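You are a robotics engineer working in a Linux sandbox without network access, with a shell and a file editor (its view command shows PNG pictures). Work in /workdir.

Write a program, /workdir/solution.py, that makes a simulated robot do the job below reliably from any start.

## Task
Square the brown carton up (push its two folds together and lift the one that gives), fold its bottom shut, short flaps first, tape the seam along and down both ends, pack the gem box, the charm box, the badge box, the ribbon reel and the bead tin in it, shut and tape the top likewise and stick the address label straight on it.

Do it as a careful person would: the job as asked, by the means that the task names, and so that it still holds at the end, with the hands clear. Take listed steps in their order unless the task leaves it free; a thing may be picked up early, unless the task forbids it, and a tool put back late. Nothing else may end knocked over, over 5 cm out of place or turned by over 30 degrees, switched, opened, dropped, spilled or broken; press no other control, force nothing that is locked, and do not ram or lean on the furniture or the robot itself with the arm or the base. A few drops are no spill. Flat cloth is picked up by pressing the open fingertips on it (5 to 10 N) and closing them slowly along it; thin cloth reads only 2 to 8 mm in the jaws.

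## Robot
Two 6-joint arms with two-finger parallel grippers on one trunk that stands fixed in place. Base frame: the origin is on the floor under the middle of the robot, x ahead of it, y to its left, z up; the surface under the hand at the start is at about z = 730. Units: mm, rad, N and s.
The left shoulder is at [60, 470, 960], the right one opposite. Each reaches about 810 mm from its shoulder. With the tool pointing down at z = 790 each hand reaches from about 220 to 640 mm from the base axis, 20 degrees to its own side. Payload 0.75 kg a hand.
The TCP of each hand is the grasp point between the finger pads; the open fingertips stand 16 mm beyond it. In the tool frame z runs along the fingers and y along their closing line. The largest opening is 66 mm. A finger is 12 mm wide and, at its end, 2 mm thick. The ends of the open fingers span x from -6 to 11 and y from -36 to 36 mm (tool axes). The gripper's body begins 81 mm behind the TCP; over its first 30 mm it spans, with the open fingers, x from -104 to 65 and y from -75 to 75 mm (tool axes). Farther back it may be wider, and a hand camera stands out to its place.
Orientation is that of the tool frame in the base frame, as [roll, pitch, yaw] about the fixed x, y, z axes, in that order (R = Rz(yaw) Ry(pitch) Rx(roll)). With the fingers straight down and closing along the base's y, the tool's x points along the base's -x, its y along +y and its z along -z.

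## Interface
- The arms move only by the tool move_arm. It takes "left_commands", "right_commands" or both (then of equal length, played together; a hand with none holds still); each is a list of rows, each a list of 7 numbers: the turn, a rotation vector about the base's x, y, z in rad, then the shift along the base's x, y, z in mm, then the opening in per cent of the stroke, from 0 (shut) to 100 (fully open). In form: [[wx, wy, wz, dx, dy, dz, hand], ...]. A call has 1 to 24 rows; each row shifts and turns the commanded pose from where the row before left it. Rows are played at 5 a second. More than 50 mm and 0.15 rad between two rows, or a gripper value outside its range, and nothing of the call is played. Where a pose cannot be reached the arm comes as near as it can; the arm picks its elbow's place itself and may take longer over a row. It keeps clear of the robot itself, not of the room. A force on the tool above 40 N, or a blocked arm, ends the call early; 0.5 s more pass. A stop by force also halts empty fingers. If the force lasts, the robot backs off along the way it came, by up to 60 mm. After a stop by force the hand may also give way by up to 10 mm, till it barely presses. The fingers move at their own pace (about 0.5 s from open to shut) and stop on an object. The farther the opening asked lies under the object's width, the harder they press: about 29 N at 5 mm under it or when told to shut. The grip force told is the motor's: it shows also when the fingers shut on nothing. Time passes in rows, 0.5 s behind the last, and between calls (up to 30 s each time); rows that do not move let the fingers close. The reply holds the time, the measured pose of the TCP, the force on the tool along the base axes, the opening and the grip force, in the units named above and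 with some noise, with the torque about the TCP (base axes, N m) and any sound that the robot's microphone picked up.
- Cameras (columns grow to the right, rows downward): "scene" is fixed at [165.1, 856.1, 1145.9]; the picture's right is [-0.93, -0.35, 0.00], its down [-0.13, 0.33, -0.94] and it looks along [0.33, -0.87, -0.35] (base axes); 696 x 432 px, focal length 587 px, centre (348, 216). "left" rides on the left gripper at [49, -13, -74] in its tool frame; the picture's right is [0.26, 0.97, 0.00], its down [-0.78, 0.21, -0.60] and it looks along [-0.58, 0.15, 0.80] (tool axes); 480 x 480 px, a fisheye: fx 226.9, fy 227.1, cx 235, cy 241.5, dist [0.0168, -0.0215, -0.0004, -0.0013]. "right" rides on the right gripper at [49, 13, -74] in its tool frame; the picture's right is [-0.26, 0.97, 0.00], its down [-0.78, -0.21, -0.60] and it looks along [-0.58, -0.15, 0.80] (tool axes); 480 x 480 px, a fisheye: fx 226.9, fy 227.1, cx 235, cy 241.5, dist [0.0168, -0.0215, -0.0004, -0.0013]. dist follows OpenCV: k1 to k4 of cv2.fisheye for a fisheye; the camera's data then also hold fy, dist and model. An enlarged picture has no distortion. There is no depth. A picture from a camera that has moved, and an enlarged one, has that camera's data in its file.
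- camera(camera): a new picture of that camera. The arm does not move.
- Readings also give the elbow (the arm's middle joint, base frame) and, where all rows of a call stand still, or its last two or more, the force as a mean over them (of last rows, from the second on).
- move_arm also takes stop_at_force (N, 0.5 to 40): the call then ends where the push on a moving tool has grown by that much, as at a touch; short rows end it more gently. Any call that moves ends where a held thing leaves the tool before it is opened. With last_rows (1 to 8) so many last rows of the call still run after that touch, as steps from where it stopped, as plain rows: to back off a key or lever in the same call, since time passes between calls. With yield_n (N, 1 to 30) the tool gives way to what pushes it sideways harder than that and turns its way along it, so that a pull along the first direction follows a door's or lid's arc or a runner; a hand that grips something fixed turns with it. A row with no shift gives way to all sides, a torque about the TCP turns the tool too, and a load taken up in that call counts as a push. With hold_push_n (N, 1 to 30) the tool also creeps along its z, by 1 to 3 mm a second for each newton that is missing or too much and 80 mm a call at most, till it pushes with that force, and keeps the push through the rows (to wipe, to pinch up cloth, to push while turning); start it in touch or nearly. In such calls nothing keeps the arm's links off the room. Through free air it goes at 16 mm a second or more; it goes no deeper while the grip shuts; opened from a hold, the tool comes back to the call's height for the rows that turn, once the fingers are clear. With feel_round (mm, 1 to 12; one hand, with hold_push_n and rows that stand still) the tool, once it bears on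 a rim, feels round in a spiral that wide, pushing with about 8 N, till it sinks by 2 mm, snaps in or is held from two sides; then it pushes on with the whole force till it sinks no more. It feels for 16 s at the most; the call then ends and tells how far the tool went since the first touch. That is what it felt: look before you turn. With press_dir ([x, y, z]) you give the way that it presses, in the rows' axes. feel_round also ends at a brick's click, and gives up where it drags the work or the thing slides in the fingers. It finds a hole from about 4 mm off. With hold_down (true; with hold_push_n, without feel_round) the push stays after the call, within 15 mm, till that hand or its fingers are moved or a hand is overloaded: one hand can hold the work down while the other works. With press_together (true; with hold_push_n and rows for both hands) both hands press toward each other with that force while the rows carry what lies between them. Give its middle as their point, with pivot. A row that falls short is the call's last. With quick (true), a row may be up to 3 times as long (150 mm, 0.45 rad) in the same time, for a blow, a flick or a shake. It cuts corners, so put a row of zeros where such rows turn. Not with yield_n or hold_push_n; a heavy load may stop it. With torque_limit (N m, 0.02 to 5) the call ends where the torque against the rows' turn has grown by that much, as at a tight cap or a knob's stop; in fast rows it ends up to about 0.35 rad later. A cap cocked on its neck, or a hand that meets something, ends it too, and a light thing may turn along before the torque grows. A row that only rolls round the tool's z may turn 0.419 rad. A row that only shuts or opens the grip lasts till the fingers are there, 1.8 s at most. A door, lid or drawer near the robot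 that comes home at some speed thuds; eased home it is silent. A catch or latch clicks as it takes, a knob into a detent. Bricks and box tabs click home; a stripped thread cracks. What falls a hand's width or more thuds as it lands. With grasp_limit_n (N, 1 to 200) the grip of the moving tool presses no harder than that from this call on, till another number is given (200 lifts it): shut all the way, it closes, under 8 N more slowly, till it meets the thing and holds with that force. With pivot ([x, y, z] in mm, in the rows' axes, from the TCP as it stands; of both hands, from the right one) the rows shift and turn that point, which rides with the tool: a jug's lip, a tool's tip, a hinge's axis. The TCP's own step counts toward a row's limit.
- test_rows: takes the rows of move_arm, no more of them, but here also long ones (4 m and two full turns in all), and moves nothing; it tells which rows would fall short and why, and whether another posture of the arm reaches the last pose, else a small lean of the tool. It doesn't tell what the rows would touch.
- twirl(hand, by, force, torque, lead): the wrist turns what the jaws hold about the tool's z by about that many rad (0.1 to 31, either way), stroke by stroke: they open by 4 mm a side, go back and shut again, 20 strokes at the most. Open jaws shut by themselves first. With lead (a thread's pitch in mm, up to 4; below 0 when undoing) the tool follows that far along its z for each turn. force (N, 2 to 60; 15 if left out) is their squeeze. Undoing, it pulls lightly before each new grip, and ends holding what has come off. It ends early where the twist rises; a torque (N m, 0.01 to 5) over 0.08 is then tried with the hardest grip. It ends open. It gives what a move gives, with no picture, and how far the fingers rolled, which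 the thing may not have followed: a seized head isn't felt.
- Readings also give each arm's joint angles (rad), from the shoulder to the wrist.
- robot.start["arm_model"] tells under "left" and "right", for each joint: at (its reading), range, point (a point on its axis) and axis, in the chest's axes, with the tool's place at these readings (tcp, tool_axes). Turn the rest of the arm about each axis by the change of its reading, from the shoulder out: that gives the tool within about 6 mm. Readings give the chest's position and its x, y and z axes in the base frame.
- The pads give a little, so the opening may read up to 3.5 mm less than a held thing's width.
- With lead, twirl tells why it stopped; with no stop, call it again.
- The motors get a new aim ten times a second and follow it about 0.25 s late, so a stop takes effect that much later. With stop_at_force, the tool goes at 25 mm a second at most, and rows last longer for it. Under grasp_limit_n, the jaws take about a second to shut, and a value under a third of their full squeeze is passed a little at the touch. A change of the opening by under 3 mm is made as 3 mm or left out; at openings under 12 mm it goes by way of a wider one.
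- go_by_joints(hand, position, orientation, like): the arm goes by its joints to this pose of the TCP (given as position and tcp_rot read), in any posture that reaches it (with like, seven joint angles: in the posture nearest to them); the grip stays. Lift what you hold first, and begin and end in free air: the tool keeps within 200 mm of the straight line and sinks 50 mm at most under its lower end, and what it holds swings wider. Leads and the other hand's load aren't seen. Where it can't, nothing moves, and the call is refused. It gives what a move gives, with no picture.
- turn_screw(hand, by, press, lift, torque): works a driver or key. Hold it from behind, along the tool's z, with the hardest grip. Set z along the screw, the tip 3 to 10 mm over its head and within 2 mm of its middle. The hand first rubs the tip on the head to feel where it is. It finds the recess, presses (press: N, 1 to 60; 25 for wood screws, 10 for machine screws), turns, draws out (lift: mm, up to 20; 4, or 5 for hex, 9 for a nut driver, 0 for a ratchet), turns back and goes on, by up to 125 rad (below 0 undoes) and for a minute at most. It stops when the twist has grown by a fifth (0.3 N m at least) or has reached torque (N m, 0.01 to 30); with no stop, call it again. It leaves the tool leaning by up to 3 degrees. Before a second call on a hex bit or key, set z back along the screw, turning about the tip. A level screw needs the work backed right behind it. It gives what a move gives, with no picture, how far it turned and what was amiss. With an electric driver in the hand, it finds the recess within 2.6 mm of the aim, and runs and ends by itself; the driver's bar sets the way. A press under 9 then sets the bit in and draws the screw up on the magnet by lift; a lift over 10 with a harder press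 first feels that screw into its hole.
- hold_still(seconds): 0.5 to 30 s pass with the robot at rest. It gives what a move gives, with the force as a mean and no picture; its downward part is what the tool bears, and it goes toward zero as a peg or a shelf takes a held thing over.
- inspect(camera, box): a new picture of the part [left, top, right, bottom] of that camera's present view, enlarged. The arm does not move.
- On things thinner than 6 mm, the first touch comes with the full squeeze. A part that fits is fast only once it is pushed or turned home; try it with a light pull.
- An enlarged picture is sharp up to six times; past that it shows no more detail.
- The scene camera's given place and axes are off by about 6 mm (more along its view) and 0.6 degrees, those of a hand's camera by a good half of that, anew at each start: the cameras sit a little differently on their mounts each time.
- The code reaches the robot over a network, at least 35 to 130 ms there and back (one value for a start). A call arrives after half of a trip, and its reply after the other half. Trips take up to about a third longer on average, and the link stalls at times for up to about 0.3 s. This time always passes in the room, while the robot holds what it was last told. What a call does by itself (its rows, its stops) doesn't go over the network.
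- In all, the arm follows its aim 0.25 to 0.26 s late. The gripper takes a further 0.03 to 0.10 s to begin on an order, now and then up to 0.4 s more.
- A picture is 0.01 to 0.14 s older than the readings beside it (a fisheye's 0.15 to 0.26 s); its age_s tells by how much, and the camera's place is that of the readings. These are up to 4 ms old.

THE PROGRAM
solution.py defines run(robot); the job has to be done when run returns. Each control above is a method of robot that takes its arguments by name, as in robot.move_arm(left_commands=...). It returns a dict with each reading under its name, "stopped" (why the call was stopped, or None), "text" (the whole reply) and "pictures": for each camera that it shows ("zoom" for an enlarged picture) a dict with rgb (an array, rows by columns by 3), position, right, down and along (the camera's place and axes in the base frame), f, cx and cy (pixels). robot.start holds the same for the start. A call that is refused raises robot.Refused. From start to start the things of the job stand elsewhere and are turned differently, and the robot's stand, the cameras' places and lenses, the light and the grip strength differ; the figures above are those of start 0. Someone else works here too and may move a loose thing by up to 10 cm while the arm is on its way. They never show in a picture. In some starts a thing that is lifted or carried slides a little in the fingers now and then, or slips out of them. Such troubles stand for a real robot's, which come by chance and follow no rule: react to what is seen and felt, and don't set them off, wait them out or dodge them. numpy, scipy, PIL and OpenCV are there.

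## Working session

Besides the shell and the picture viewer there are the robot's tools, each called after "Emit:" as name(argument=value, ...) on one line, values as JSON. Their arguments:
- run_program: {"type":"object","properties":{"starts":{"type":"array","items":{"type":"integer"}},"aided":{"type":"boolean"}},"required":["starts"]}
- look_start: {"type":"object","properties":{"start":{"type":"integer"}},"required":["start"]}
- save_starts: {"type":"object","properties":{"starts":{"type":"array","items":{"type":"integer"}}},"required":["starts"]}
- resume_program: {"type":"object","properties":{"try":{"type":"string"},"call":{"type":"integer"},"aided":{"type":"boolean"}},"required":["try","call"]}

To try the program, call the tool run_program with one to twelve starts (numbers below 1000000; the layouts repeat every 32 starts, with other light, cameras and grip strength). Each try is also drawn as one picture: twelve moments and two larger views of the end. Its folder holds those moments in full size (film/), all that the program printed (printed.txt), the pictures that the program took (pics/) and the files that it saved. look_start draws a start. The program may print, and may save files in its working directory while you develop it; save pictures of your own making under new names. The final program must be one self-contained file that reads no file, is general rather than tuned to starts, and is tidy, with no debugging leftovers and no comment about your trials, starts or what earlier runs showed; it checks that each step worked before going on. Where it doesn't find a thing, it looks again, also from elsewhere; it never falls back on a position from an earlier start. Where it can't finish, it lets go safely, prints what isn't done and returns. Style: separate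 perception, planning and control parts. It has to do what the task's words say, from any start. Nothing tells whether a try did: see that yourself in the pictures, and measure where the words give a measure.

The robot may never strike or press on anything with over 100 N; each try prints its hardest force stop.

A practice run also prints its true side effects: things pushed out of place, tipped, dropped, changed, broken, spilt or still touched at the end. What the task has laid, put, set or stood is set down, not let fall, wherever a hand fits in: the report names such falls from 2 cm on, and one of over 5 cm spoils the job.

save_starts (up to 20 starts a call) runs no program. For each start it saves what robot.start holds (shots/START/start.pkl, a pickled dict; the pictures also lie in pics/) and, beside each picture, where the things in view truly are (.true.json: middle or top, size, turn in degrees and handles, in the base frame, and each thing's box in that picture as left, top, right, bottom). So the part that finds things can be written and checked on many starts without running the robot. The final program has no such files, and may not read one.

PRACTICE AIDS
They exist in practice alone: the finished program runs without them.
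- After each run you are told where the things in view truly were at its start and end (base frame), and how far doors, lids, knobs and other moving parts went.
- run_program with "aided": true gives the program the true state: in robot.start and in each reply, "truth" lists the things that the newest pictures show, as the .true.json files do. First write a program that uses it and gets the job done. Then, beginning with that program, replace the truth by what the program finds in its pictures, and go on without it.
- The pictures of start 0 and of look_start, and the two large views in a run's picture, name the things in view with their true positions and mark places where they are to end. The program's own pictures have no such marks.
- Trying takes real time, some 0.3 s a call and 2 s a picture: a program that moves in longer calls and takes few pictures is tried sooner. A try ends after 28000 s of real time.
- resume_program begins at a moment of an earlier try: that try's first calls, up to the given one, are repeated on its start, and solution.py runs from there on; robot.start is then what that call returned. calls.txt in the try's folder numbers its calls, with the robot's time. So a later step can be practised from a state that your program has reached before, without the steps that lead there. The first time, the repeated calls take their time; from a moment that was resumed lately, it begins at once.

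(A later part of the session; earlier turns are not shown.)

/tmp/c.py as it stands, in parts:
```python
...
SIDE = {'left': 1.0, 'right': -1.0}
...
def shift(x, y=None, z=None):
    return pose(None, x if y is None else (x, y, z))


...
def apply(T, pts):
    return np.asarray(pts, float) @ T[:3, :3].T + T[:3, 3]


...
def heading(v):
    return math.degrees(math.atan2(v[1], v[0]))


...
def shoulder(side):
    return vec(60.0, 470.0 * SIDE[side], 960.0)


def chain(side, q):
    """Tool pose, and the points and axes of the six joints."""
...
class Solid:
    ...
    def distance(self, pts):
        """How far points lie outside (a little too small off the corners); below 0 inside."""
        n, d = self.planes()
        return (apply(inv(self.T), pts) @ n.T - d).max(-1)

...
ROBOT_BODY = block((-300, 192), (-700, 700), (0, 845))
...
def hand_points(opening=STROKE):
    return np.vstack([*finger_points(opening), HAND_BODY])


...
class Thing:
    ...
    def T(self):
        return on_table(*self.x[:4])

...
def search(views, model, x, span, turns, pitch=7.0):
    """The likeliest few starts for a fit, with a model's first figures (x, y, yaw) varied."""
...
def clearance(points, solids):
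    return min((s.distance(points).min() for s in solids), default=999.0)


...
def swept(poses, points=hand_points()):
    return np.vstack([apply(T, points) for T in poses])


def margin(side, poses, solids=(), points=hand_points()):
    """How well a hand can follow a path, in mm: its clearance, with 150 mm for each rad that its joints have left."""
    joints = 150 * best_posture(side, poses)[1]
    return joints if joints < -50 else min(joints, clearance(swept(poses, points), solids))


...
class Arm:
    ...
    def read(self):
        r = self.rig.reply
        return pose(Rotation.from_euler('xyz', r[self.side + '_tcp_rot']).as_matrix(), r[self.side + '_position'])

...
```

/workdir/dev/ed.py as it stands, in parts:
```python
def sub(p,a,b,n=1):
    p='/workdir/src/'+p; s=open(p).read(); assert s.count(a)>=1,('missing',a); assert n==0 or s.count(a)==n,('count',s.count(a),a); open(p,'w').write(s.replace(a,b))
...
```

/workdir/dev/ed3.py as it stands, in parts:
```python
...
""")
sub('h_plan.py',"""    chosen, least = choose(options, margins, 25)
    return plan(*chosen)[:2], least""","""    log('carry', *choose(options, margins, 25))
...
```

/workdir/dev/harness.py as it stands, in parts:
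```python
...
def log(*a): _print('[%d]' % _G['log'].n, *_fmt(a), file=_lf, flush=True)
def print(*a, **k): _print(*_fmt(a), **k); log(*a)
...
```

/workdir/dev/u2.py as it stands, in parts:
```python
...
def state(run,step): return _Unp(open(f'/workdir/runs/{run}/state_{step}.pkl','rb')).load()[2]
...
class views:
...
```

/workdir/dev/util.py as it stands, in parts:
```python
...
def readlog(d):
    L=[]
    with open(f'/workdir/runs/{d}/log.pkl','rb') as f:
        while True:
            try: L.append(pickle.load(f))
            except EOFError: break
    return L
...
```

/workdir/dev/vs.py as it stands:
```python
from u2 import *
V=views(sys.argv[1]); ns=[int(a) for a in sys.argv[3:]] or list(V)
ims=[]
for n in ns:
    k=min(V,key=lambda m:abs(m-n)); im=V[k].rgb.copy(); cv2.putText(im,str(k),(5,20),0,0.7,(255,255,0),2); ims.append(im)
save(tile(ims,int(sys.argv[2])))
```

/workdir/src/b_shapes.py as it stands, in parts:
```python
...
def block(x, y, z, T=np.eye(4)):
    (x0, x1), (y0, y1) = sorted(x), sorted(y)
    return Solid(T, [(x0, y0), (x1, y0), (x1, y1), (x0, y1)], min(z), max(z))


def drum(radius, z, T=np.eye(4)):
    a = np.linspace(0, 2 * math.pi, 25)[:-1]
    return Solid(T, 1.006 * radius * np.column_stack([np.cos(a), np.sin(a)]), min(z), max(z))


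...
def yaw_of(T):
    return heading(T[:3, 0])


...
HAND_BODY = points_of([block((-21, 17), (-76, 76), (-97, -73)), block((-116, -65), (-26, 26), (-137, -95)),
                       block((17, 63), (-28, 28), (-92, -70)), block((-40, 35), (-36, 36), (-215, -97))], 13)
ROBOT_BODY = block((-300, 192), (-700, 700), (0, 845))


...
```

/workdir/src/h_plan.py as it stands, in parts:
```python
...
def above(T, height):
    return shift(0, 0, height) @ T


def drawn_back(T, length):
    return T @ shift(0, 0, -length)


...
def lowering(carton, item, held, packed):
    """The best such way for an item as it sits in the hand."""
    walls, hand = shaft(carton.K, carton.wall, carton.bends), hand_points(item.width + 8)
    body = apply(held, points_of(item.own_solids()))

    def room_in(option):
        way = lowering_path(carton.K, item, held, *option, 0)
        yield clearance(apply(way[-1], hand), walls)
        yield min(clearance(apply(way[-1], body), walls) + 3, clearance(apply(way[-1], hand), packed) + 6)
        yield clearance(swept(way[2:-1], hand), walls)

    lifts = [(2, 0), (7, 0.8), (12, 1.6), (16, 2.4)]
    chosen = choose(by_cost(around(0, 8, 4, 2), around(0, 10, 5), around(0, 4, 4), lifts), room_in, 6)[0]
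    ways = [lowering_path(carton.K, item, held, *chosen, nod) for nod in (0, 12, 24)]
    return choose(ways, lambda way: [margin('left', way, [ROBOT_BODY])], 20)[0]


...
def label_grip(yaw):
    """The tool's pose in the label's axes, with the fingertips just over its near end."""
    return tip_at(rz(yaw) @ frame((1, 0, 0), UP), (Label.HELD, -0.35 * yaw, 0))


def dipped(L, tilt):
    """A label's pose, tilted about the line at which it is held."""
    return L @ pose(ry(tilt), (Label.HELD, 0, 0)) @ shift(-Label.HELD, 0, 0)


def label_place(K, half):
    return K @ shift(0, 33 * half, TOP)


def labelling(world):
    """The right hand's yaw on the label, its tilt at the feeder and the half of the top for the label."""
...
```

```bash
cd /workdir/dev; cat > g2.py <<'E'
import sys,re,glob,os
from u2 import *
seen=set()
for d in sorted(glob.glob('/workdir/runs/*/log.pkl')):
    run=d.split('/')[-2]
    if int(run[:3])<80: continue
    try: L=readlog(run)
    except Exception as e: continue
    for n,name,kw,r in L:
        t=r.get('text','') if isinstance(r,dict) else str(r)
        for s in SIDE:
            if re.search(s+r" hand out of reach[^\n]*robot's body",t):
                q=np.array(r[s+'_joint angles']); T,J,_=chain(s,q)
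                key=(run,s,tuple(np.round(T[:3,3]/30)))
                if key in seen: continue
                seen.add(key)
                P=apply(T,hand_points(30)); sh=shoulder(s)
                rad=np.linalg.norm((P-sh)[:,:2],axis=1); i=rad.argmin()
                db=ROBOT_BODY.distance(P); j=db.argmin()
                print(run,n,s,'tcp',T[:3,3].round(),'z',T[:3,2].round(2),'wrist',J[3].round(),'q',q.round(2),'minrad',rad[i].round(),P[i].round(),'body',db[j].round(),P[j].round())
E
timeout 500 python3 g2.py | cut -c1-260
```

```text
092_start4 101 left tcp [ 350.  132. 1479.] z [ 0.95 -0.32 -0.04] wrist [ 161.  195. 1487.] q [ 1.22  0.41  0.    2.22 -1.36  0.65  0.76] minrad 249.0 [ 162.  243. 1509.] body 520.0 [ 252.  151. 1365.]
092_start4 118 left tcp [ 348.  138. 1485.] z [ 0.95 -0.32 -0.03] wrist [ 159.  202. 1491.] q [ 1.22  0.39  0.    2.22 -1.36  0.64  0.75] minrad 242.0 [ 160.  250. 1513.] body 525.0 [ 250.  157. 1370.]
092_start4 135 left tcp [ 347.  141. 1491.] z [ 0.94 -0.33 -0.01] wrist [ 158.  206. 1493.] q [ 1.22  0.39  0.    2.23 -1.34  0.64  0.75] minrad 238.0 [ 159.  254. 1514.] body 529.0 [ 251.  159. 1374.]
094_start36 288 left tcp [ 136.  353. 1344.] z [ 0.02  0.09 -1.  ] wrist [ 131.  336. 1544.] q [ 1.08  0.16  0.    2.55 -3.04  0.72 -0.06] minrad 65.0 [  96.  416. 1422.] body 482.0 [ 136.  337. 1327.]
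094_start36 333 left tcp [ 134.  359. 1346.] z [ 0.03  0.07 -1.  ] wrist [ 128.  344. 1546.] q [ 1.08  0.14  0.    2.55 -3.04  0.72 -0.06] minrad 58.0 [  94.  422. 1423.] body 484.0 [ 134.  342. 1329.]
094_start37 463 left tcp [ 217.  264. 1329.] z [ 0.37  0.08 -0.93] wrist [ 143.  248. 1514.] q [ 1.21  0.3   0.    2.29 -2.62  0.65 -0.25] minrad 167.0 [ 145.  326. 1411.] body 468.0 [ 215.  281. 1313.]
094_start54 293 left tcp [ 138.  337. 1338.] z [-0.01  0.14 -0.99] wrist [ 139.  310. 1536.] q [ 1.11  0.2   0.    2.5  -3.05  0.74 -0.1 ] minrad 85.0 [  98.  395. 1420.] body 475.0 [ 138.  322. 1320.]
094_start63 367 left tcp [ 126.  362. 1347.] z [ 0.01  0.08 -1.  ] wrist [ 124.  347. 1547.] q [ 1.09  0.13  0.    2.61 -3.06  0.78 -0.04] minrad 52.0 [  88.  425. 1425.] body 485.0 [ 126.  346. 1330.]
097_start81 631 right tcp [ 266. -490. 1695.] z [ 0.71 -0.19  0.68] wrist [ 124. -453. 1559.] q [ 0.26  0.01  0.    2.62 -0.82  1.15 -1.71] minrad 21.0 [  78. -458. 1584.] body 668.0 [ 151. -438. 1513.]
097_start81 678 right tcp [ 295. -484. 1685.] z [ 0.74 -0.18  0.64] wrist [ 146. -447. 1556.] q [ 0.26  0.05  0.    2.62 -0.83  1.13 -1.7 ] minrad 46.0 [ 102. -451. 1583.] body 663.0 [ 171. -434. 1508.]
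097_start81 701 right tcp [ 369. -475. 1651.] z [ 0.82 -0.21  0.53] wrist [ 204. -434. 1544.] q [ 0.25  0.15  0.    2.6  -0.88  1.07 -1.63] minrad 111.0 [ 165. -433. 1578.] body 647.0 [ 222. -425. 1492.]
097_start81 702 right tcp [ 148. -573. 1746.] z [ 0.14 -0.31  0.94] wrist [ 120. -511. 1559.] q [-0.59  0.02  0.    2.55 -0.33  0.77 -1.66] minrad 34.0 [  89. -488. 1555.] body 681.0 [ 139. -552. 1526.]
097_start87 744 right tcp [ 301. -494. 1690.] z [ 0.7  -0.22  0.68] wrist [ 161. -449. 1554.] q [ 0.2   0.07  0.    2.6  -0.76  1.26 -1.67] minrad 56.0 [ 115. -456. 1578.] body 664.0 [ 189. -432. 1509.]
097_start94 675 right tcp [ 289. -406. 1682.] z [0.77 0.06 0.63] wrist [ 134. -419. 1556.] q [ 0.6   0.05  0.    2.6  -0.84  1.18 -1.91] minrad 46.0 [  95. -439. 1583.] body 663.0 [ 152. -395. 1508.]
097_start94 722 right tcp [ 294. -405. 1681.] z [0.78 0.06 0.63] wrist [ 139. -416. 1555.] q [ 0.6   0.06  0.    2.6  -0.84  1.17 -1.9 ] minrad 52.0 [  99. -436. 1583.] body 662.0 [ 157. -394. 1507.]
```

```bash
cd /workdir/dev; sed -i "s/q=np.array(r\[s+'_joint angles'\]);/q=np.delete(np.array(r[s+'_joint angles']),2);/; s/int(run\[:3\])<80/int(run[:3])<60/" g2.py; timeout 500 python3 g2.py | cut -c1-260; sed -n '/^def chain/,/^def room/p' ../src/a_kin.py; sed -n '/^def room/,$p' ../src/a_kin.py
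```

```text
067_start1 30 right tcp [ 374. -455.  829.] z [ 0.95 -0.06 -0.32] wrist [ 185. -442.  892.] q [ 0.22  0.57  2.86  0.27 -1.52  1.63] minrad 97.0 [ 157. -475.  863.] body 5.0 [ 196. -484.  850.]
092_start4 101 left tcp [301. 155. 800.] z [ 0.65 -0.06 -0.76] wrist [171. 167. 951.] q [ 1.22  0.41  2.22 -1.36  0.65  0.76] minrad 276.0 [137. 205. 938.] body -13.0 [179. 144. 824.]
094_start36 288 left tcp [267. 111. 894.] z [ 0.49 -0.77 -0.4 ] wrist [169. 265. 975.] q [ 1.08  0.16  2.55 -3.04  0.72 -0.06] minrad 201.0 [169. 300. 945.] body -18.0 [174. 211. 826.]
094_start37 463 left tcp [283.  46. 891.] z [ 0.59 -0.7  -0.4 ] wrist [166. 186. 972.] q [ 1.21  0.3   2.29 -2.62  0.65 -0.25] minrad 264.0 [173. 232. 940.] body -19.0 [171. 133. 826.]
094_start37 491 left tcp [285.  46. 890.] z [ 0.59 -0.7  -0.4 ] wrist [168. 187. 970.] q [ 1.21  0.31  2.29 -2.64  0.66 -0.24] minrad 264.0 [175. 232. 938.] body -18.0 [174. 132. 825.]
094_start37 505 left tcp [286.  44. 890.] z [ 0.59 -0.7  -0.4 ] wrist [169. 185. 971.] q [ 1.21  0.31  2.28 -2.63  0.65 -0.24] minrad 266.0 [176. 230. 939.] body -18.0 [174. 131. 825.]
094_start54 293 left tcp [262.  90. 894.] z [ 0.46 -0.8  -0.38] wrist [169. 250. 970.] q [ 1.11  0.2   2.5  -3.05  0.74 -0.1 ] minrad 216.0 [161. 279. 939.] body -17.0 [171. 207. 828.]
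094_start63 367 left tcp [255. 119. 898.] z [ 0.48 -0.79 -0.38] wrist [160. 278. 973.] q [ 1.09  0.13  2.61 -3.06  0.78 -0.04] minrad 187.0 [161. 312. 942.] body -19.0 [166. 220. 826.]
097_start81 631 right tcp [ 231. -562.  865.] z [-0.16 -0.73 -0.66] wrist [ 263. -416.  998.] q [ 0.26  0.01  2.62 -0.82  1.15 -1.71] minrad 74.0 [ 133. -457.  916.] body 24.0 [ 216. -582.  865.]
097_start81 701 right tcp [ 243. -563.  839.] z [-0.15 -0.74 -0.66] wrist [ 273. -416.  971.] q [ 0.25  0.15  2.6  -0.88  1.07 -1.63] minrad 85.0 [ 144. -460.  890.] body 8.0 [ 168. -432.  853.]
097_start81 702 right tcp [ 195. -616.  814.] z [-0.27 -0.09 -0.96] wrist [ 249. -597. 1006.] q [-0.59  0.02  2.55 -0.33  0.77 -1.66] minrad 133.0 [ 148. -570.  899.] body -21.0 [ 171. -620.  821.]
097_start87 744 right tcp [ 207. -574.  871.] z [-0.33 -0.74 -0.58] wrist [ 274. -426.  988.] q [ 0.2   0.07  2.6  -0.76  1.26 -1.67] minrad 75.0 [ 132. -451.  919.] body 14.0 [ 206. -578.  849.]
097_start94 675 right tcp [ 258. -502.  867.] z [ 0.1  -0.77 -0.62] wrist [ 239. -347.  992.] q [ 0.6   0.05  2.6  -0.84  1.18 -1.91] minrad 75.0 [ 132. -449.  935.] body 35.0 [ 227. -453.  879.]
def chain(side, q):
    """Tool pose, and the points and axes of the six joints."""
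    s = -SIDE[side]
    d = math.degrees
    R1 = rz(d(s * q[0]))
    R2 = R1 @ ry(d(q[1]))
    R3 = R2 @ ry(d(q[2]))
    R4 = R3 @ rz(d(s * q[3]))
    R5 = R4 @ ry(d(q[4]))
    R6 = R5 @ rz(d(s * q[5]))
    top = shoulder(side)
    elbow = top + R2 @ vec(math.sin(BEND), 0, math.cos(BEND)) * UPPER
    wrist = elbow + R3[:, 2] * FORE
    points = np.array([top, top, elbow, wrist, wrist, wrist])
    axes = np.array([s * UP, R1[:, 1], R1[:, 1], s * R3[:, 2], R4[:, 1], s * R5[:, 2]])
    return pose(R6, wrist + R6[:, 2] * HAND_LEN), points, axes


def postures(side, T):
    """The two sets of joint angles (elbow up, wrist either way) that give a tool pose."""
    s = -SIDE[side]
    w = T[:3, 3] - T[:3, 2] * HAND_LEN - shoulder(side)
    reach = np.linalg.norm(w)
    if not 120 < reach < UPPER + FORE - 0.5:
        return []
    inner = math.acos((UPPER ** 2 + reach ** 2 - FORE ** 2) / (2 * UPPER * reach))
    knee = math.pi - math.acos((UPPER ** 2 + FORE ** 2 - reach ** 2) / (2 * UPPER * FORE))
    turn = math.atan2(w[1], w[0])
    q1 = math.atan2(math.hypot(w[0], w[1]), w[2]) - inner - BEND
    q2 = knee + BEND
    M = (rz(math.degrees(turn)) @ ry(math.degrees(q1 + q2))).T @ T[:3, :3]
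    options = []
    for sign in (1, -1):
        a = math.atan2(sign * M[1, 2], sign * M[0, 2])
        c = math.atan2(sign * M[2, 1], -sign * M[2, 0])
        options.append(vec(s * turn, q1, q2, s * a, sign * math.acos(np.clip(M[2, 2], -1, 1)), s * c))
    return options


def joints_for(side, T, near):
    """The posture for a tool pose that lies nearest to `near`; None out of reach."""
    options = [near + np.angle(np.exp(1j * (q - near))) for q in postures(side, T)]
    return min(options, key=lambda q: np.abs(q - near).sum()) if options else None


def between(poses, step=35.0, turn=0.11):
    """The path through some poses in small steps, without the first pose."""
    out = []
    for A, B in zip(poses, poses[1:]):
        d, a = gap(A, B)
        n = max(1, math.ceil(max(d / step, a / turn)))
        out += [blend(A, B, (i + 1) / n) for i in range(n)]
    return out


def room(q):
def room(q):
    """How far in rad a posture is from the joints' ends and a straight wrist; 150 mm of spare reach count as a rad."""
    spare = 604 - (UPPER + FORE) * math.cos((q[2] - BEND) / 2)
    return min((q - LOW).min(), (HIGH - q).min(), spare / 150, abs(q[4]) - 0.1)


def follow(side, poses, q):
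    """Postures along a path from the posture q on, and the least room on the way."""
    out, least = [], room(q)
    for T in poses:
        nxt = joints_for(side, T, q)
        if nxt is None:
            return None, -9.0
        least = min(least, room(nxt), 1.0 - np.abs(nxt - q).max())
        q = nxt
        out.append(q)
    return out, least


def best_posture(side, poses, near=None):
    """The posture to begin a path in, and the least room on the way."""
    way = between(poses, 60.0, 0.2)
    found = [(follow(side, way, q)[1], q) for q in postures(side, poses[0])]
    if not found:
        return None, -9.0
    away = (lambda q: 0.0) if near is None else (lambda q: 0.01 * np.abs(q - near).sum())
    least, q = max(found, key=lambda f: min(f[0], 0.2) - away(f[1]))
    return q, least
```

```bash
cd /workdir/dev; cat lay.py; cat p1.py; sed -n '/^def drum/,/^def points_of/p' ../src/b_shapes.py | head -30; sed -n '/^class World/,$p' ../src/b_shapes.py; sed -n '/^def lay_label/,$p' ../src/n_job.py
```

```text
exec(open('/workdir/dev/u2.py').read())
KNOWN=json.load(open('/workdir/dev/known.json')) if os.path.exists('/workdir/dev/known.json') else {}
def layout(i):
    T=truth(i); T.update(KNOWN.get(str(i),{})); w=World(); w.table=730.0
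    if 'brown carton' not in T or 'address label' not in T or any(t.name not in T for t in w.items): return None
    c=T['brown carton']; l=T['address label']
    if 'red tape gun' in T: g=T['red tape gun']['centre']
    else: g=(min((449,499,549),key=lambda x:abs(x-39-c['centre'][0]-25)),min(range(-381,-180,50),key=lambda y:abs(y+361-(0.7*c['centre'][1]+0.3*(l['centre'][1]+520)))))
    w.edge=g[0]-201; w.gun.x=vec(*g[:2],2,730)
    w.board=block((-3,300),(g[1]+45,g[1]+525),(-50,400),pose(ry(30),(w.edge+390,0,730)))
    w.carton.x=vec(*c['centre'][:2],c['yaw']+90,730,2,0,0,0,0,0)
    w.label.x=vec(*l['centre'][:2],l['yaw']+90,730)
    for t in w.items: t.x=vec(*T[t.name]['centre'][:2],T[t.name]['yaw'],730)
    return w
def why(side,path,solids,pts=hand_points()):
    q,l=best_posture(side,path)
    if q is None: print('  unreachable start'); return
    out=[]
    for k,T in enumerate(path):
        if k:
            qs,_=follow(side,between(path[k-1:k+1],60,0.2),q)
            if qs is None: out.append('X'); break
            q=qs[-1]
        r={'lo%d'%(q-LOW).argmin():(q-LOW).min(),'hi%d'%(HIGH-q).argmin():(HIGH-q).min(),'reach':(604-(UPPER+FORE)*math.cos((q[2]-BEND)/2))/150,'sing':abs(q[4])-0.1}
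        r={a:150*b for a,b in r.items()}
        for i,s in enumerate(solids): r['s%d'%i]=s.distance(apply(T,pts)).min()
        a=min(r,key=r.get); out.append('%s=%.0f'%(a,r[a]))
    print('  ',side,'%.0f'%(150*l),' '.join(out))
I=lambda g:np.round(list(g)).astype(int)
np.set_printoptions(legacy="1.25",precision=0)
exec(open("lay.py").read())
d=lambda T:'(%.0f,%.0f,%.0f)'%(*T[:2,3],yaw_of(T))
lo=lambda g:(lambda a:'%d@%d'%(a.min(),a.argmin()))(I(g))
for i in map(int,sys.argv[1:]):
    w=layout(i)
    if not w: print(i,'incomplete'); continue
    t0=time.time(); c=w.carton; o=[i,'E%d g%d'%(w.edge,w.gun.x[1])]
    C=squaring_spot(w)
    if C is not None: c.put(C)
    o+=['sq',d(c.T),'%.0f'%margin('left',[ledge_pose(c.T,0),*ledge_way_out(c.T)],w.solids(c),hand_points(0))]
    c.x[4]=87
    K,m=choose(shutting_spots(w,ON_FLAPS),lambda K:shutting_margins(w,K,ON_FLAPS,True),20); o+=['shut',d(K),lo(shutting_margins(w,K,ON_FLAPS,True))]
    o+=['c%.0f'%carrying(w,K,15)[1]]; c.x=c.standing(shift(-3,-10,0)@K@pose(rz(-6)),ON_FLAPS,SHUT)
    o+=['s%.0f'%sliding(w,K)[1]]
    e,m=turning_over(w); K=e.middles[-1]@pose(rx(180)); o+=['flip',lo(e.margins())]
    c.x=c.standing(K,ON_BOTTOM,OPEN); c.x[3]=730; packed=[]
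    for it in w.items:
        def stand(mg,enough=8,alt=None,sides=tuple(SIDE)):
            if min(mg(c.K))>=enough: return
            K,m=choose(packing_spots(w),mg,20)
            if m<enough and alt: o.append('ALT'); return stand(alt)
            if min(mg(c.K))<min(m-8,enough): o.extend(['>'+d(K),lo(mg(K)),'c%.0f'%carrying(w,K,15,sides)[1]]); c.x=c.standing(K,ON_BOTTOM,OPEN)
        stand(lambda K:packing_margins(w,K,it),8,lambda K:packing_margins(w,K,it,False))
        way,held,m=picking(it,w.solids(it)); it.in_hand=True; stand(lambda K:packing_margins(w,K),2,None,['right']); wy=lowering(c,it,held,packed); o+=['%.0f/%.0f'%(m,margin("left",wy,[ROBOT_BODY]))]; it.put(berth(c.K,it)); packed+=it.solids(); w.loose.remove(it)
    K,m=choose(shutting_spots(w,ON_BOTTOM),lambda K:shutting_margins(w,K,ON_BOTTOM,True),20); (s,h),m=carrying(w,K,2); c.x=c.standing(shift(-3,-10,0)@K@pose(rz(-3)),ON_BOTTOM,SHUT)
    print(*o,'top',d(K),lo(shutting_margins(w,K,ON_BOTTOM,True)),'c%.0f s%.0f'%(m,sliding(w,K)[1]),'lab %.0f'%labelling(w)[1],'%.0fs'%(time.time()-t0),flush=True)
def drum(radius, z, T=np.eye(4)):
    a = np.linspace(0, 2 * math.pi, 25)[:-1]
    return Solid(T, 1.006 * radius * np.column_stack([np.cos(a), np.sin(a)]), min(z), max(z))


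def points_of(solids, step=20.0):
class World:
    """What is known of the table and the things on it."""

    def __init__(self):
        self.carton, self.gun, self.label = Carton(), Gun(), Label()
        self.items = [Item('gem box', 'purple', 50, 28, length=100), Item('badge box', 'teal', 45, 25, length=75),
                      Item('ribbon reel', 'red', 52, 28, disc=21), Item('bead tin', 'yellow', 54, 26, disc=22.5),
                      Item('charm box', 'pink', 50, 30, length=60)]
        self.loose = [self.carton, self.gun, *self.items, self.label]
        self.packed = []
        self.table, self.edge = TABLE + 80, 200.0
        self.board = block((0, 400), (-500, 500), (-100, 500), pose(ry(27), (600, 0, TABLE)))

    @property
    def top(self):
        return block((self.edge, 1200), (-900, 900), (0, self.table))

    @property
    def aisle(self):
        """Where the floor shows in front of the table."""
        return block((-900, self.edge + 10), (-2000, 2000), (self.table - 1, self.table))

    def solids(self, *without):
        """All that stands on or by the table, but for some things."""
        things = [t for t in self.loose if t.x is not None and not t.in_hand and t not in without]
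        return [ROBOT_BODY, self.board] + [s for t in things for s in t.solids()]
def lay_label(crew):
    """Lay the label on the top, pin its free end and draw the fingers off the other; then press it down all along."""
    world, arm = crew.world, crew.arm['right']
    carton, label = world.carton, world.label
    lay = lambda back, up, tilt=30: dipped(label_place(carton.K, label.half) @ shift(-back, 0, up), tilt) @ inv(arm.held)
    crew.fly('right', lay(0, 110), lay(0, 8), lay(60, 80))
    crew.move(right=lay(0, 75), step=10)
    views = [crew.look_at('left', apply(label_place(carton.K, label.half), (20, 0, 30)), 260, 50, turn) for turn in (-20, 20)]
    held = label_in_hand(label, views, arm.at, arm.held)
    note('   label', label.match.x, label.match.share)
    if held is None:
        crew.let_go('right')
        raise Stuck('the label is not in the fingers')
    arm.held = held
    with contextlib.suppress(Stuck):
        crew.update(carton, *views)
    dab = dabbing(world, label_place(carton.K, label.half), lay(0, 8))
    crew.move(right=lay(0, 70), step=10)
    crew.fly('left', dab(42, 90), dab(42, 0), dab(-48, 0))
    crew.settle('right', within=0.7)
    crew.move(right=lay(0, 8), step=5)
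    log('laid', arm.lag)
    crew.move(dab(42, 15), grip={'left': 0})
    crew.settle('left', within=3)
    crew.move(dab(42, -1), push={'left': (0, 0, -18)}, step=5)
    crew.fingers(right=26)
    crew.let_go('right')
    label.laid = True
    draw_off(crew, lay)
    crew.rest('right')
    for x in np.linspace(50, -50, 7):
        crew.move(above(crew.arm['left'].goal, 12), step=6)
        crew.move([dab(x, 12), dab(x, 3)], step=10)
        crew.move([dab(x, -2)] * 2, push={'left': (0, 0, -10)})
    crew.move(dab(-50, 12), step=6)
    crew.move(dab(-50, 60), step=15)


def stick_label(crew):
    label, carton = crew.world.label, crew.find_carton()
    if not label.laid:
        if not crew.arm['right'].holds:
            take_label(crew)
        lay_label(crew)
    carton.sure = False
    views = crew.find(carton, *CARTON_OUTLOOKS)
    seen = label_on_top(label, views, carton.K)
    note('   label on top', np.round(seen or 0, 1))
    if seen is None or abs(seen[2]) > 8:
        print('Not done well: the label does not lie straight on the top')


STEPS = (('looking the table over', Crew.survey), ('squaring the carton', square_carton),
         ('standing it bottom up', stand_for_shutting, ON_FLAPS), ('shutting and taping its bottom', shut_carton, ON_FLAPS),
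         ('turning it over', turn_over), ('packing it', pack), ('shutting and taping its top', shut_carton, ON_BOTTOM),
         ('sticking the label on', stick_label))


def run(robot):
    crew = Crew(robot)
    for done, (_, *step) in enumerate(STEPS):
        try:
            persist(crew, *step)
        except Exception as trouble:
            print('Giving up (%s). Not done: %s' % (trouble, ', '.join(what for what, *_ in STEPS[done:])))
            break
    crew.clear_away()
```

```bash
cd /workdir/dev; cat > e1_.py <<'E'
from ed import *
sub('b_shapes.py',"ROBOT_BODY = block((-300, 192), (-700, 700), (0, 845))\n","ROBOT_BODY = [block((-300, 192), (-700, 700), (0, 845)), *(drum(80, (-130, 30), shift(*shoulder(side))) for side in SIDE)]\n")
sub('b_shapes.py',"return [ROBOT_BODY, self.board]","return [*ROBOT_BODY, self.board]")
sub('h_plan.py',"way, [ROBOT_BODY])","way, ROBOT_BODY)",2)
E
cat ed.py; python3 e1_.py; cat > g3.py <<'E'
from u2 import *
for run in sys.argv[1:]:
    c=state(run,'tape2'); w=c.world
    # label place from the log
    import re
    txt=open(f'/workdir/runs/{run}/printed.txt').read()
    K, L = w.carton.K, w.label.T @ shift(w.label.hub)
    print(run,'K',K[:3,3].round(),round(yaw_of(K)),'L',L[:3,3].round(),round(yaw_of(L)),re.findall(r'label -?\d.*',txt)[:1])
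    solids = w.solids() + [w.top]
    rest = w.solids(w.label, w.carton) + [w.top]
    def margins(option):
        yaw, tilt, half = option
        take, lay = dipped(L, tilt) @ label_grip(yaw), dipped(label_place(K, half), 30) @ label_grip(yaw)
        yield margin('right', [drawn_back(take, 60), take, above(take, 120)], rest, hand_points(30))
        yield margin('right', [above(lay, 90), above(lay, 8), drawn_back(above(lay, 8), 50)], rest, hand_points(26))
        yield clearance(swept([take, above(lay, 8)], HAND_BODY), solids) + 5
    o=labelling(w); print('  ->',o,np.round(list(margins(o))))
    for yaw in range(-50,51,20):
        print('    ',yaw,*[np.round(list(margins((yaw,t,1)))) for t in (15,25,35,45,55)])
E
python3 g3.py 097_start81 097_start87 097_start94 097_start93
```

```text
def sub(p,a,b,n=1):
    p='/workdir/src/'+p; s=open(p).read(); assert s.count(a)>=1,('missing',a); assert n==0 or s.count(a)==n,('count',s.count(a),a); open(p,'w').write(s.replace(a,b))
def between(p,a,b,new):
    p='/workdir/src/'+p; s=open(p).read(); i=s.index(a); j=s.index(b,i+1) if b else len(s); open(p,'w').write(s[:i]+new+s[j:])
097_start81 K [422. -73. 779.] 151 L [ 417. -504.  806.] 4 ['label -40.0 35.0 1']
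  -> (np.float64(-50.0), np.float64(35.0), 1) [15. 21. 20.]
     -50 [-23.  21.  -4.] [ 2. 21.  7.] [15. 21. 20.] [17. 21. 22.] [22. 21. 27.]
     -30 [-22.  29. -17.] [ 2. 29.  9.] [ 5. 29. 26.] [17. 29. 26.] [35. 29. 26.]
     -10 [-1350.    11.   -16.] [-1350.    11.    10.] [-1350.    11.    24.] [-14.  11.  24.] [-61.  11.  24.]
     10 [  -21. -1350.   -15.] [   -2. -1350.    12.] [    2. -1350.    23.] [   22. -1350.    23.] [   40. -1350.    23.]
     30 [  -19. -1350.   -14.] [    9. -1350.     8.] [   19. -1350.     8.] [   26. -1350.     8.] [   42. -1350.     8.]
     50 [    9. -1350.    -6.] [   14. -1350.    -6.] [   34. -1350.    -6.] [   42. -1350.    -6.] [   44. -1350.    -6.]
097_start87 K [426. -71. 775.] 151 L [ 402. -532.  804.] 3 ['label -50.0 35.0 1']
  -> (np.float64(-50.0), np.float64(35.0), 1) [13. 27. 20.]
     -50 [-28.  27. -19.] [-5. 27.  2.] [13. 27. 20.] [17. 27. 25.] [24. 27. 29.]
     -30 [-30.  46. -22.] [-1350.    46.     3.] [-15.  46.  21.] [ 7. 46. 26.] [28. 46. 26.]
     -10 [-1350.     8.   -20.] [-1350.     8.     3.] [-1350.     8.    20.] [-1350.     8.    23.] [-7.  8. 23.]
     10 [  -25. -1350.   -20.] [  -18. -1350.     6.] [   -7. -1350.    24.] [   11. -1350.    24.] [   33. -1350.    24.]
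     30 [  -23. -1350.   -18.] [    0. -1350.     8.] [    2. -1350.     8.] [   13. -1350.     8.] [   32. -1350.     8.]
     50 [   13. -1350.    -6.] [   12. -1350.    -6.] [   25. -1350.    -6.] [   38. -1350.    -6.] [   46. -1350.    -6.]
097_start94 K [430. -70. 776.] 150 L [ 399. -465.  805.] 1 ['label -40.0 35.0 1']
  -> (np.float64(-40.0), np.float64(35.0), 1) [ 2.  8. 13.]
     -50 [-25.   2. -14.] [-2.  2.  3.] [17.  2.  7.] [21.  2.  7.] [23.  2.  7.]
     -30 [-26.  14. -20.] [-12.  14.   3.] [-9. 14. 19.] [ 9. 14. 19.] [28. 14. 19.]
     -10 [-1350.     5.   -20.] [-1350.     5.    -3.] [-1350.     5.    12.] [-7.  5. 24.] [-7.  5. 24.]
     10 [-1350. -1350.   -20.] [-1350. -1350.    -1.] [-1350. -1350.    14.] [   -6. -1350.    23.] [   -3. -1350.    23.]
     30 [  -25. -1350.   -20.] [   -6. -1350.     4.] [   -4. -1350.     8.] [   11. -1350.     8.] [   28. -1350.     8.]
     50 [  -25. -1350.    -6.] [   -0. -1350.    -6.] [   22. -1350.    -6.] [   29. -1350.    -6.] [   37. -1350.    -6.]
097_start93 K [422. -91. 778.] 148 L [ 398. -441.  805.] 1 ['label -40.0 35.0 1']
  -> (np.float64(-50.0), np.float64(35.0), 1) [13.  5. 10.]
     -50 [-27.   5. -16.] [-2.  5.  3.] [13.  5. 10.] [17.  5. 10.] [22.  5. 10.]
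     -30 [-26.  16. -21.] [-14.  16.   3.] [-10.  16.  21.] [ 9. 16. 21.] [27. 16. 21.]
     -10 [-1350.    24.   -20.] [-1350.    24.    -0.] [-1350.    24.    14.] [-3. 24. 24.] [19. 24. 24.]
     10 [-1350. -1350.   -20.] [-1350. -1350.    -2.] [-1350. -1350.    12.] [-1350. -1350.    24.] [  -37. -1350.    24.]
     30 [  -25. -1350.   -20.] [   -8. -1350.     5.] [   -5. -1350.     8.] [   11. -1350.     8.] [   28. -1350.     8.]
     50 [  -25. -1350.    -6.] [   -1. -1350.    -6.] [   20. -1350.    -6.] [   27. -1350.    -6.] [   35. -1350.    -6.]
```

```bash
cd /workdir/src; sed -n '/^def persist/,/^def drag_flat/p;/^def square_carton/,/^def carry_carton/p;/^def take_gun/,/^def tape_seam/p;/^def take_item/,/^def take_label/p' n_job.py; sed -n '/^def gun_path/,/^def shutting_spots/p;/^def item_grip/,/^def shaft/p;/^def picking/,/^def label_grip/p' h_plan.py
```

```text
def persist(crew, step, *args, sides=tuple(SIDE)):
    """Do a step; where it goes wrong, back off and begin it anew."""
    for tries_left in range(3, -1, -1):
        try:
            return step(crew, *args)
        except (Stuck, crew.robot.Refused) as trouble:
            print('%s; backing off' % trouble)
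            note('     at', _trace(trouble))
            crew.back_off(sides)
            if not tries_left:
                raise


def drag_flat(crew, spot):
def square_carton(crew):
    for attempt in range(6):
        carton = crew.find_carton()
        if carton.wall > 82 - 2 * attempt:
            return
        spot = squaring_spot(crew.world) if carton.wall < 10 and attempt != 3 else None
        if spot is None:
            open_folds(crew)
        else:
            drag_flat(crew, spot)
    raise Stuck('the carton does not stay square')


def carry_carton(crew, K, rise):
def take_gun(crew):
    world, arm = crew.world, crew.arm['right']
    gun = world.gun
    crew.find(gun, ('right', 260, 65))
    G = gun.T @ Gun.MIDDLE
    path = gun_path(G, world.solids(gun))[0]
    crew.fly('right', *path)
    crew.move(right=path[1:3], grip={'right': STROKE}, step=15)
    if crew.update(gun, crew.look('right')) > 8:
        raise Stuck('the tape gun was moved')
    crew.move(right=path[3], step=15)
    crew.settle('right')
    crew.fingers(right=0)
    log('gun width', arm.width)
    gun.home = path[-1] if gun.home is None else gun.home
    if not 12 < arm.width < 26:
        raise Stuck('the handle was missed')
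    crew.hold('right', gun, GUN_HELD, gun.home, 5.0)
    crew.move(right=above(path[-1], 200), step=15)


def tape_seam(crew):
def take_item(crew, item):
    """Pick an item up with the left hand; tells how it sits there."""
    world, arm = crew.world, crew.arm['left']
    way, held, _ = picking(item, world.solids(item))
    crew.fly('left', *way)
    crew.move(way[:2], grip={'left': STROKE}, step=15)
    expected = item.T
    if crew.update(item, crew.look('left')) > 12 or abs(wrap(yaw_of(item.T) - yaw_of(expected), 180)) > 20:
        raise Stuck('the %s was moved' % item.name)
    item.x[2] = yaw_of(expected) + wrap(item.x[2] - yaw_of(expected), 180)
    way = [item.T @ inv(expected) @ T for T in way]
    crew.move(way[1], step=15)
    crew.settle('left')
    crew.move(way[2], step=8)
    crew.fingers(left=0)
    log('pick', item.name, _, arm.width, arm.lag)
    if not -5 < arm.width - item.width < 3.5:
        raise Stuck('the %s was missed' % item.name)
    crew.hold('left', item, held, way[2])
    item.taken = True
    crew.move(above(way[2], 50), step=12)
    return held


def put_in(crew, item, held):
    """Lower the held item to its berth, or onto what is in its way, and let go; tells whether it is seen in the carton."""
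    world, carton, arm = crew.world, crew.world.carton, crew.arm['left']
    packed = [s for earlier in world.packed for s in earlier.solids()]
    crew.fly('left', *lowering(carton, item, held, packed))
    held = crew.in_hand('left', item, held)
    log('   held', item.match.x, item.match.share)
    if crew.update(carton, crew.look_at('right', carton.centre, 380, 45, -10)) > 25:
        raise Stuck('the carton was moved')
    way = lowering(carton, item, held, packed)
    crew.move(way[0], step=15)
    way_out = arm.way_out = way[2::-1]
    crew.move(way[1:4], step=15)
    crew.settle('left')
    for stage in (way[4:5], way[5:]):
        crew.move(stage, step=8)
        log('   down', arm.lag)
        if arm.lag[2] > 10:
            crew.move(above(arm.goal, arm.lag[2] - 3), step=8)
            break
    crew.fingers(left=item.width + 8)
    crew.let_go('left', berth(carton.K, item))
    crew.move([above(arm.goal, way[2][2, 3] - arm.goal[2, 3]), *way_out[1:]], step=15)
    arm.way_out, view = None, crew.look('left')
    _in(item, view)
    return sighted(item, [view], world, False) or seen_inside(item, view, carton.K)


def pack_item(crew, item):
    world, carton = crew.world, crew.find_carton()
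    if not (item.taken and seen_inside(item, crew.look_at('left', carton.centre, 320, 85), carton.K)):
        crew.find(item, ('left', 200, 70))
        spots = packing_spots(world)
        stand_at_best(crew, spots, lambda K: packing_margins(world, K, item), ON_BOTTOM,
                      or_else=lambda K: packing_margins(world, K, item, False))
        crew.look_at('right', carton.centre, 380, 45, -10)
        held = take_item(crew, item)
        stand_at_best(crew, spots, lambda K: packing_margins(world, K), ON_BOTTOM, 2)
        if not put_in(crew, item, held):
            raise Stuck('the %s is not seen in the carton' % item.name)
    world.loose.remove(item)
    world.packed.append(item)


def pack(crew):
    for item in crew.world.items:
        if item not in crew.world.packed:
            persist(crew, pack_item, item)
    crew.world.carton.sure = False


def take_label(crew):
def gun_path(G, solids):
    """The right hand's way down to the gun's handle, a little to its right where the room is tight; and the margin."""
    path = lambda y: [G @ shift(x, y, z) @ GUN_TAKEN for x, z in ((-20, 100), (-15, 50), (-15, 4), (0, 0))]
    aside, least = choose((0, -8, -16), lambda y: [margin('right', path(y), solids)], 12)
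    return path(aside), least


def shutting_margins(world, K, rise, open_ends):
    """How well the flaps can be shut and taped where the carton has its middle at K; the short ones turn it a little."""
    body = block((-114, 114), (-79, 79), (-rise, ON_FLAPS), K)
    solids = world.solids(world.carton)
    yield K[0, 3] - world.edge - 78
    yield clearance(body.points(), solids) - 4 * open_ends
    later = K @ pose(rz(open_ends * (-6 if rise == ON_FLAPS else -3)))
    rolling = [roller_pose(later, GUN_HELD, *p, 6) for p in UP_FAR_END + ONTO_TOP + OFF_TOP + DOWN_NEAR_END + OFF_NEAR_END]
    with_gun = np.vstack([hand_points(20), apply(GUN_HELD, points_of(Gun.BODY))])
    yield margin('right', rolling, world.solids(world.carton, world.gun), with_gun)
    shut = block((-114, 114), (-79, 79), (-rise, TOP), later)
    yield gun_path(world.gun.T @ Gun.MIDDLE, [shut])[1] + 3
    for side in SIDE if open_ends else ():
        yield margin(side, short_flap_path(K, side)[::2] + [end_pose(K, side, 15, -30), *short_flap_exit(K, side)], solids)
    yield margin('left', anvil_path(K) + [far_flap_pose(K, 0, 25), hold_pose(K, 0)], solids)
    yield margin('right', [near_flap_pose(K, 0, 25, 60), near_flap_pose(K, 0, 15), near_flap_pose(K, 90, x=-25)], solids)
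    yield margin('left', [side_hold_pose(K, 60), side_hold_pose(K, 0)], solids)
    for side in SIDE if rise == ON_FLAPS else ():
        clamps = [K @ clamp_pose(side, 90, CLAMP[2, 3], *style) for style in ((27, 35), (43, 35), (43, 45))]
        yield max(margin(side, [drawn_back(T, 55), T], solids) for T in clamps) + 5


def shutting_spots(world, rise):
def item_grip(item, lean, skew=0.0, tilt=0.0):
    """The tool's pose in an item's axes: across its width, leaning along its length."""
    along = 0.3 * (item.length - item.width) * (BERTHS[item.name][2] == 0)
    return tip_at(rz(skew) @ rx(tilt) @ frame((sn(lean), 0, -cs(lean)), (0, 1, 0)), (along + 4, 0, item.height - 13))


def shaft(K, wall, bends):
def picking(item, solids):
    """The left hand's way down onto an item, the item's pose in the shut hand (the pads leave it a little askew), and the margin."""

    def plan(yaw, lean, skew, tilt):
        T = item.T @ pose(rz(yaw)) @ item_grip(item, lean, skew, tilt)
        return [drawn_back(T, 75), drawn_back(T, 25), T], inv(item_grip(item, lean, np.clip(skew, -7, 7), 0.7 * tilt))

    def margins(option):
        way = plan(*option)[0]
        yield 5 * clearance(apply(way[-1], np.vstack(finger_points(STROKE))), item.solids())
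        yield margin('left', way + [above(way[-1], 50)], solids) + 3

    home = heading(item.T[:3, 3] - shoulder('left')) - yaw_of(item.T)
    yaws = around(home, 180, 20, 0.5) if item.disc else [(0, 0), (180, 0)]
    loose = [[(0, 0)]] * 2 if item.disc else [around(0, 24, 8), around(0, 5, 5)]
    chosen, least = choose(by_cost(yaws, around(23, 8, 8), *loose), margins, 20)
    return *plan(*chosen), least


# ---------------------------------------------------------------- planning: the label
def label_grip(yaw):
```

```bash
cd /workdir/runs; grep -n -i "gem\|missed" 097_start88/printed.txt | cut -c1-200 | head -40; grep -n -i "badge\|missed" 097_start112/printed.txt | cut -c1-200 | head
```

```text
15:the gem box was missed; backing off
17:the gem box was missed; backing off
19:the gem box was missed; backing off
21:the gem box was missed; backing off
23:the gem box was missed; backing off
25:the gem box was missed; backing off
27:the gem box was missed; backing off
29:the gem box was missed; backing off
31:the gem box was missed; backing off
33:the gem box was missed; backing off
13:the badge box was missed; backing off
15:the badge box is not where it was; backing off
```

```bash
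cd /workdir/runs; grep -n "pick" 097_start88/log.txt | cut -c1-200 | head -20; grep -n "pick" 097_start112/log.txt | cut -c1-200 | head; echo; grep -h "pick" 09[567]_*/log.txt | awk '{print $2,$3,$4,$5,$6,$7}' | head -5; sed -n 10,40p 097_start88/printed.txt | cut -c1-220
```

```text
104:[408] pick gem box 19.73 54.1 [-0.3 -0.3 -0. ]
111:[436] pick gem box 20.4 54.1 [0.9 0.1 0.4]
118:[464] pick gem box 20.24 54.0 [ 0.7 -1.7 -0. ]
125:[492] pick gem box 20.82 54.0 [1.3 1.1 0.7]
133:[522] pick gem box 20.69 54.0 [ 0.8 -0.4 -0.7]
140:[550] pick gem box 21.39 54.0 [-0.4  0.1 -0.5]
146:[575] pick gem box 21.39 54.0 [-1.  -0.4 -1.5]
153:[603] pick gem box 21.39 53.6 [-1.3  0.7 -2.2]
162:[634] pick gem box 20.52 50.3 [-1.   0.4 -0.5]
175:[684] pick badge box 21.92 43.0 [ 1.4 -1.   0.7]
191:[743] pick ribbon reel 25.01 50.2 [-0.8  0.1 -1. ]
201:[775] pick bead tin 11.5 52.0 [-0.7 -0.8  1.7]
212:[814] pick charm box 38.92 47.8 [ 1.4 -2.2  0.8]
66:[334] pick gem box 23.83 48.2 [-0.6  0.8 -2.1]
77:[373] pick badge box 17.33 49.4 [-0.2 -1.3  0.4]
89:[423] pick badge box 24.09 43.0 [-1.3 -0.3 -0.5]
99:[455] pick ribbon reel 26.7 50.4 [ 0.2  1.  -0.1]
108:[485] pick bead tin 30.27 52.0 [-0.3 -0.2 -0.1]
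118:[518] pick charm box 40.0 47.8 [ 1.1 -0.2 -0.5]

pick gem box 35.86 48.5 [-0.9
pick badge box 26.38 43.2 [
pick ribbon reel 20.29 50.6 [1.3
pick bead tin 29.32 51.8 [-0.5
pick charm box 24.65 49.2 [
   gun 0.92 [ 19.2  -0.3 -22.6]
   tape + + + + + + + + + + + + + 8 7
== tape 358 (cpu 4) [373 -60 155  93]
turn [393.3 -14.8] 14.25
== turn 389 (cpu 4) [390 -16  50  89]
the gem box was missed; backing off
     at [408] pack_item:2357 take_item:2314
the gem box was missed; backing off
     at [436] pack_item:2357 take_item:2314
the gem box was missed; backing off
     at [464] pack_item:2357 take_item:2314
the gem box was missed; backing off
     at [492] pack_item:2357 take_item:2314
the gem box was missed; backing off
     at [498] pack:2368 persist:1950 pack_item:2357 take_item:2314
the gem box was missed; backing off
     at [522] pack_item:2357 take_item:2314
the gem box was missed; backing off
     at [550] pack_item:2357 take_item:2314
the gem box was missed; backing off
     at [575] pack_item:2357 take_item:2314
the gem box was missed; backing off
     at [603] pack_item:2357 take_item:2314
the gem box was missed; backing off
     at [609] pack:2368 persist:1950 pack_item:2357 take_item:2314
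spot [405  30 135 107  22  47  50]
the ribbon reel is not where it was; backing off
     at [713] pack_item:2357 take_item:2304 update:1853
== pack 832 (cpu 10) [408  28 135  87]
spot [405 -30 148  84  14  12  57  29  37  28  27  77]
   short [ 3.8  4.4 -0.8] [-6.4  2.6  0. ]
```

```bash
cd /workdir/runs; sed -n 98,106p 097_start88/log.txt | cut -c1-220; sed -n 70,78p 097_start112/log.txt | cut -c1-220; cd ../dev; cat > g4.py <<'E'
from u2 import *
run=sys.argv[1]; name=sys.argv[2]
V=views(run); L=readlog(run)
for n in map(int,sys.argv[3:]):
    for k,nm,kw,r in L:
        if k==n:
            q=np.delete(np.array(r['left_joint angles']),2); c=V.c.arm['left']
            T=chain('left',q+c.offsets)[0] if hasattr(c,'offsets') else None
            tr=[t for t in r.get('truth',[]) if t['name']==name] if r.get('truth') else None
            print(n,nm,r['left_width'],T[:3,3].round(1) if T is not None else None,'y',T[:3,1].round(2),'heading y',round(heading(T[:3,1]),1),'z',T[:3,2].round(2),tr)
E
python3 g4.py 097_start88 'gem box' 404 405 406 407 408 409 412 2>&1 | cut -c1-400; python3 vs.py 097_start88 3 404 430 432
```

```text
[388] carton [390 -16  50 734  89  -1   0  -2   2  47] 0.88 err [ 2.5 -1.7  3.9] 0.1 | BBF=90 BTF=1 BW=88 FBF=90 FTF=-1 LBF=90 LTF=-0 LW=92 RBF=90 RTF=0 RW=92
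[389] == turn 389 (cpu 4) [390 -16  50  89]
[392] gem box [430 347 156 732] 1.00 err [3.1 0. ] -0.1
[395] gem box [431 347 156 731] 0.90 err [ 4.2 -0.3] -0.2
[402] gem box [431 346 156 731] 0.94 err [ 3.6 -0.8] -0.0
[406]       unsettled left [-0.8 -2.   0.6] [-0.3 -3.3 -0.1 15.6  0.6 -5.6]
[408] pick gem box 19.73 54.1 [-0.3 -0.3 -0. ]
[408] the gem box was missed; backing off
[408]      at [408] pack_item:2357 take_item:2314
[350]    down [-0.8  0.4  1. ]
[351]    down [ 0.2 -1.2  2.6]
[355]    in gem b True [ 3.8  5.4 -1.4] []
[355] gem box [428  22  30 738] 0.94 err [0.  3.1] -0.1
[360] badge box [408 422  88 731] 0.95 err [ 3.7 -1.4] -0.5
[367] badge box [406 423  87 729] 0.87 err [1.5 0.3] -0.6
[371]       unsettled left [ 0.9 -0.9  1.4] [ 4.  -0.3 -8.2 -0.7 12.4  1.1]
[373] pick badge box 17.33 49.4 [-0.2 -1.3  0.4]
[373] the badge box was missed; backing off
404 move_arm 66.0 [440.3 341.1 787.7] y [0.64 0.76 0.09] heading y 50.0 z [ 0.26 -0.1  -0.96] [{'name': 'gem box', 'centre': [427.0, 347.0, 744.0], 'size': [100.0, 50.0, 28.0], 'yaw': 156.0, 'tilt': 0, 'foot_top_z': [730.0, 758.0]}]
405 move_arm 66.0 [438.7 342.4 784.4] y [0.65 0.76 0.09] heading y 49.3 z [ 0.25 -0.1  -0.96] [{'name': 'gem box', 'centre': [427.0, 347.0, 744.0], 'size': [100.0, 50.0, 28.0], 'yaw': 156.0, 'tilt': 0, 'foot_top_z': [730.0, 758.0]}]
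406 move_arm 66.0 [438.5 339.4 786.5] y [0.64 0.77 0.08] heading y 50.2 z [ 0.25 -0.11 -0.96] [{'name': 'gem box', 'centre': [427.0, 347.0, 744.0], 'size': [100.0, 50.0, 28.0], 'yaw': 156.0, 'tilt': 0, 'foot_top_z': [730.0, 758.0]}]
407 move_arm 66.0 [444.5 339.7 761.4] y [0.64 0.76 0.09] heading y 50.0 z [ 0.25 -0.1  -0.96] [{'name': 'gem box', 'centre': [427.0, 347.0, 744.0], 'size': [100.0, 50.0, 28.0], 'yaw': 156.0, 'tilt': 0, 'foot_top_z': [730.0, 758.0]}]
408 move_arm 54.1 [445.2 338.3 761.4] y [0.64 0.77 0.08] heading y 50.2 z [ 0.25 -0.11 -0.96] [{'name': 'gem box', 'centre': [428.0, 347.0, 744.0], 'size': [100.0, 50.0, 28.0], 'yaw': 156.0, 'tilt': 0, 'foot_top_z': [730.0, 758.0]}]
409 move_arm 54.0 [445.2 338.3 761.5] y [0.64 0.77 0.08] heading y 50.4 z [ 0.25 -0.11 -0.96] [{'name': 'gem box', 'centre': [428.0, 346.0, 744.0], 'size': [100.0, 50.0, 28.0], 'yaw': 156.0, 'tilt': 1, 'foot_top_z': [730.0, 758.0]}]
412 move_arm 66.0 [434.8 341.6 872. ] y [0.63 0.77 0.08] heading y 50.6 z [ 0.25 -0.11 -0.96] [{'name': 'gem box', 'centre': [428.0, 346.0, 744.0], 'size': [100.0, 50.0, 28.0], 'yaw': 156.0, 'tilt': 0, 'foot_top_z': [730.0, 758.0]}]
```

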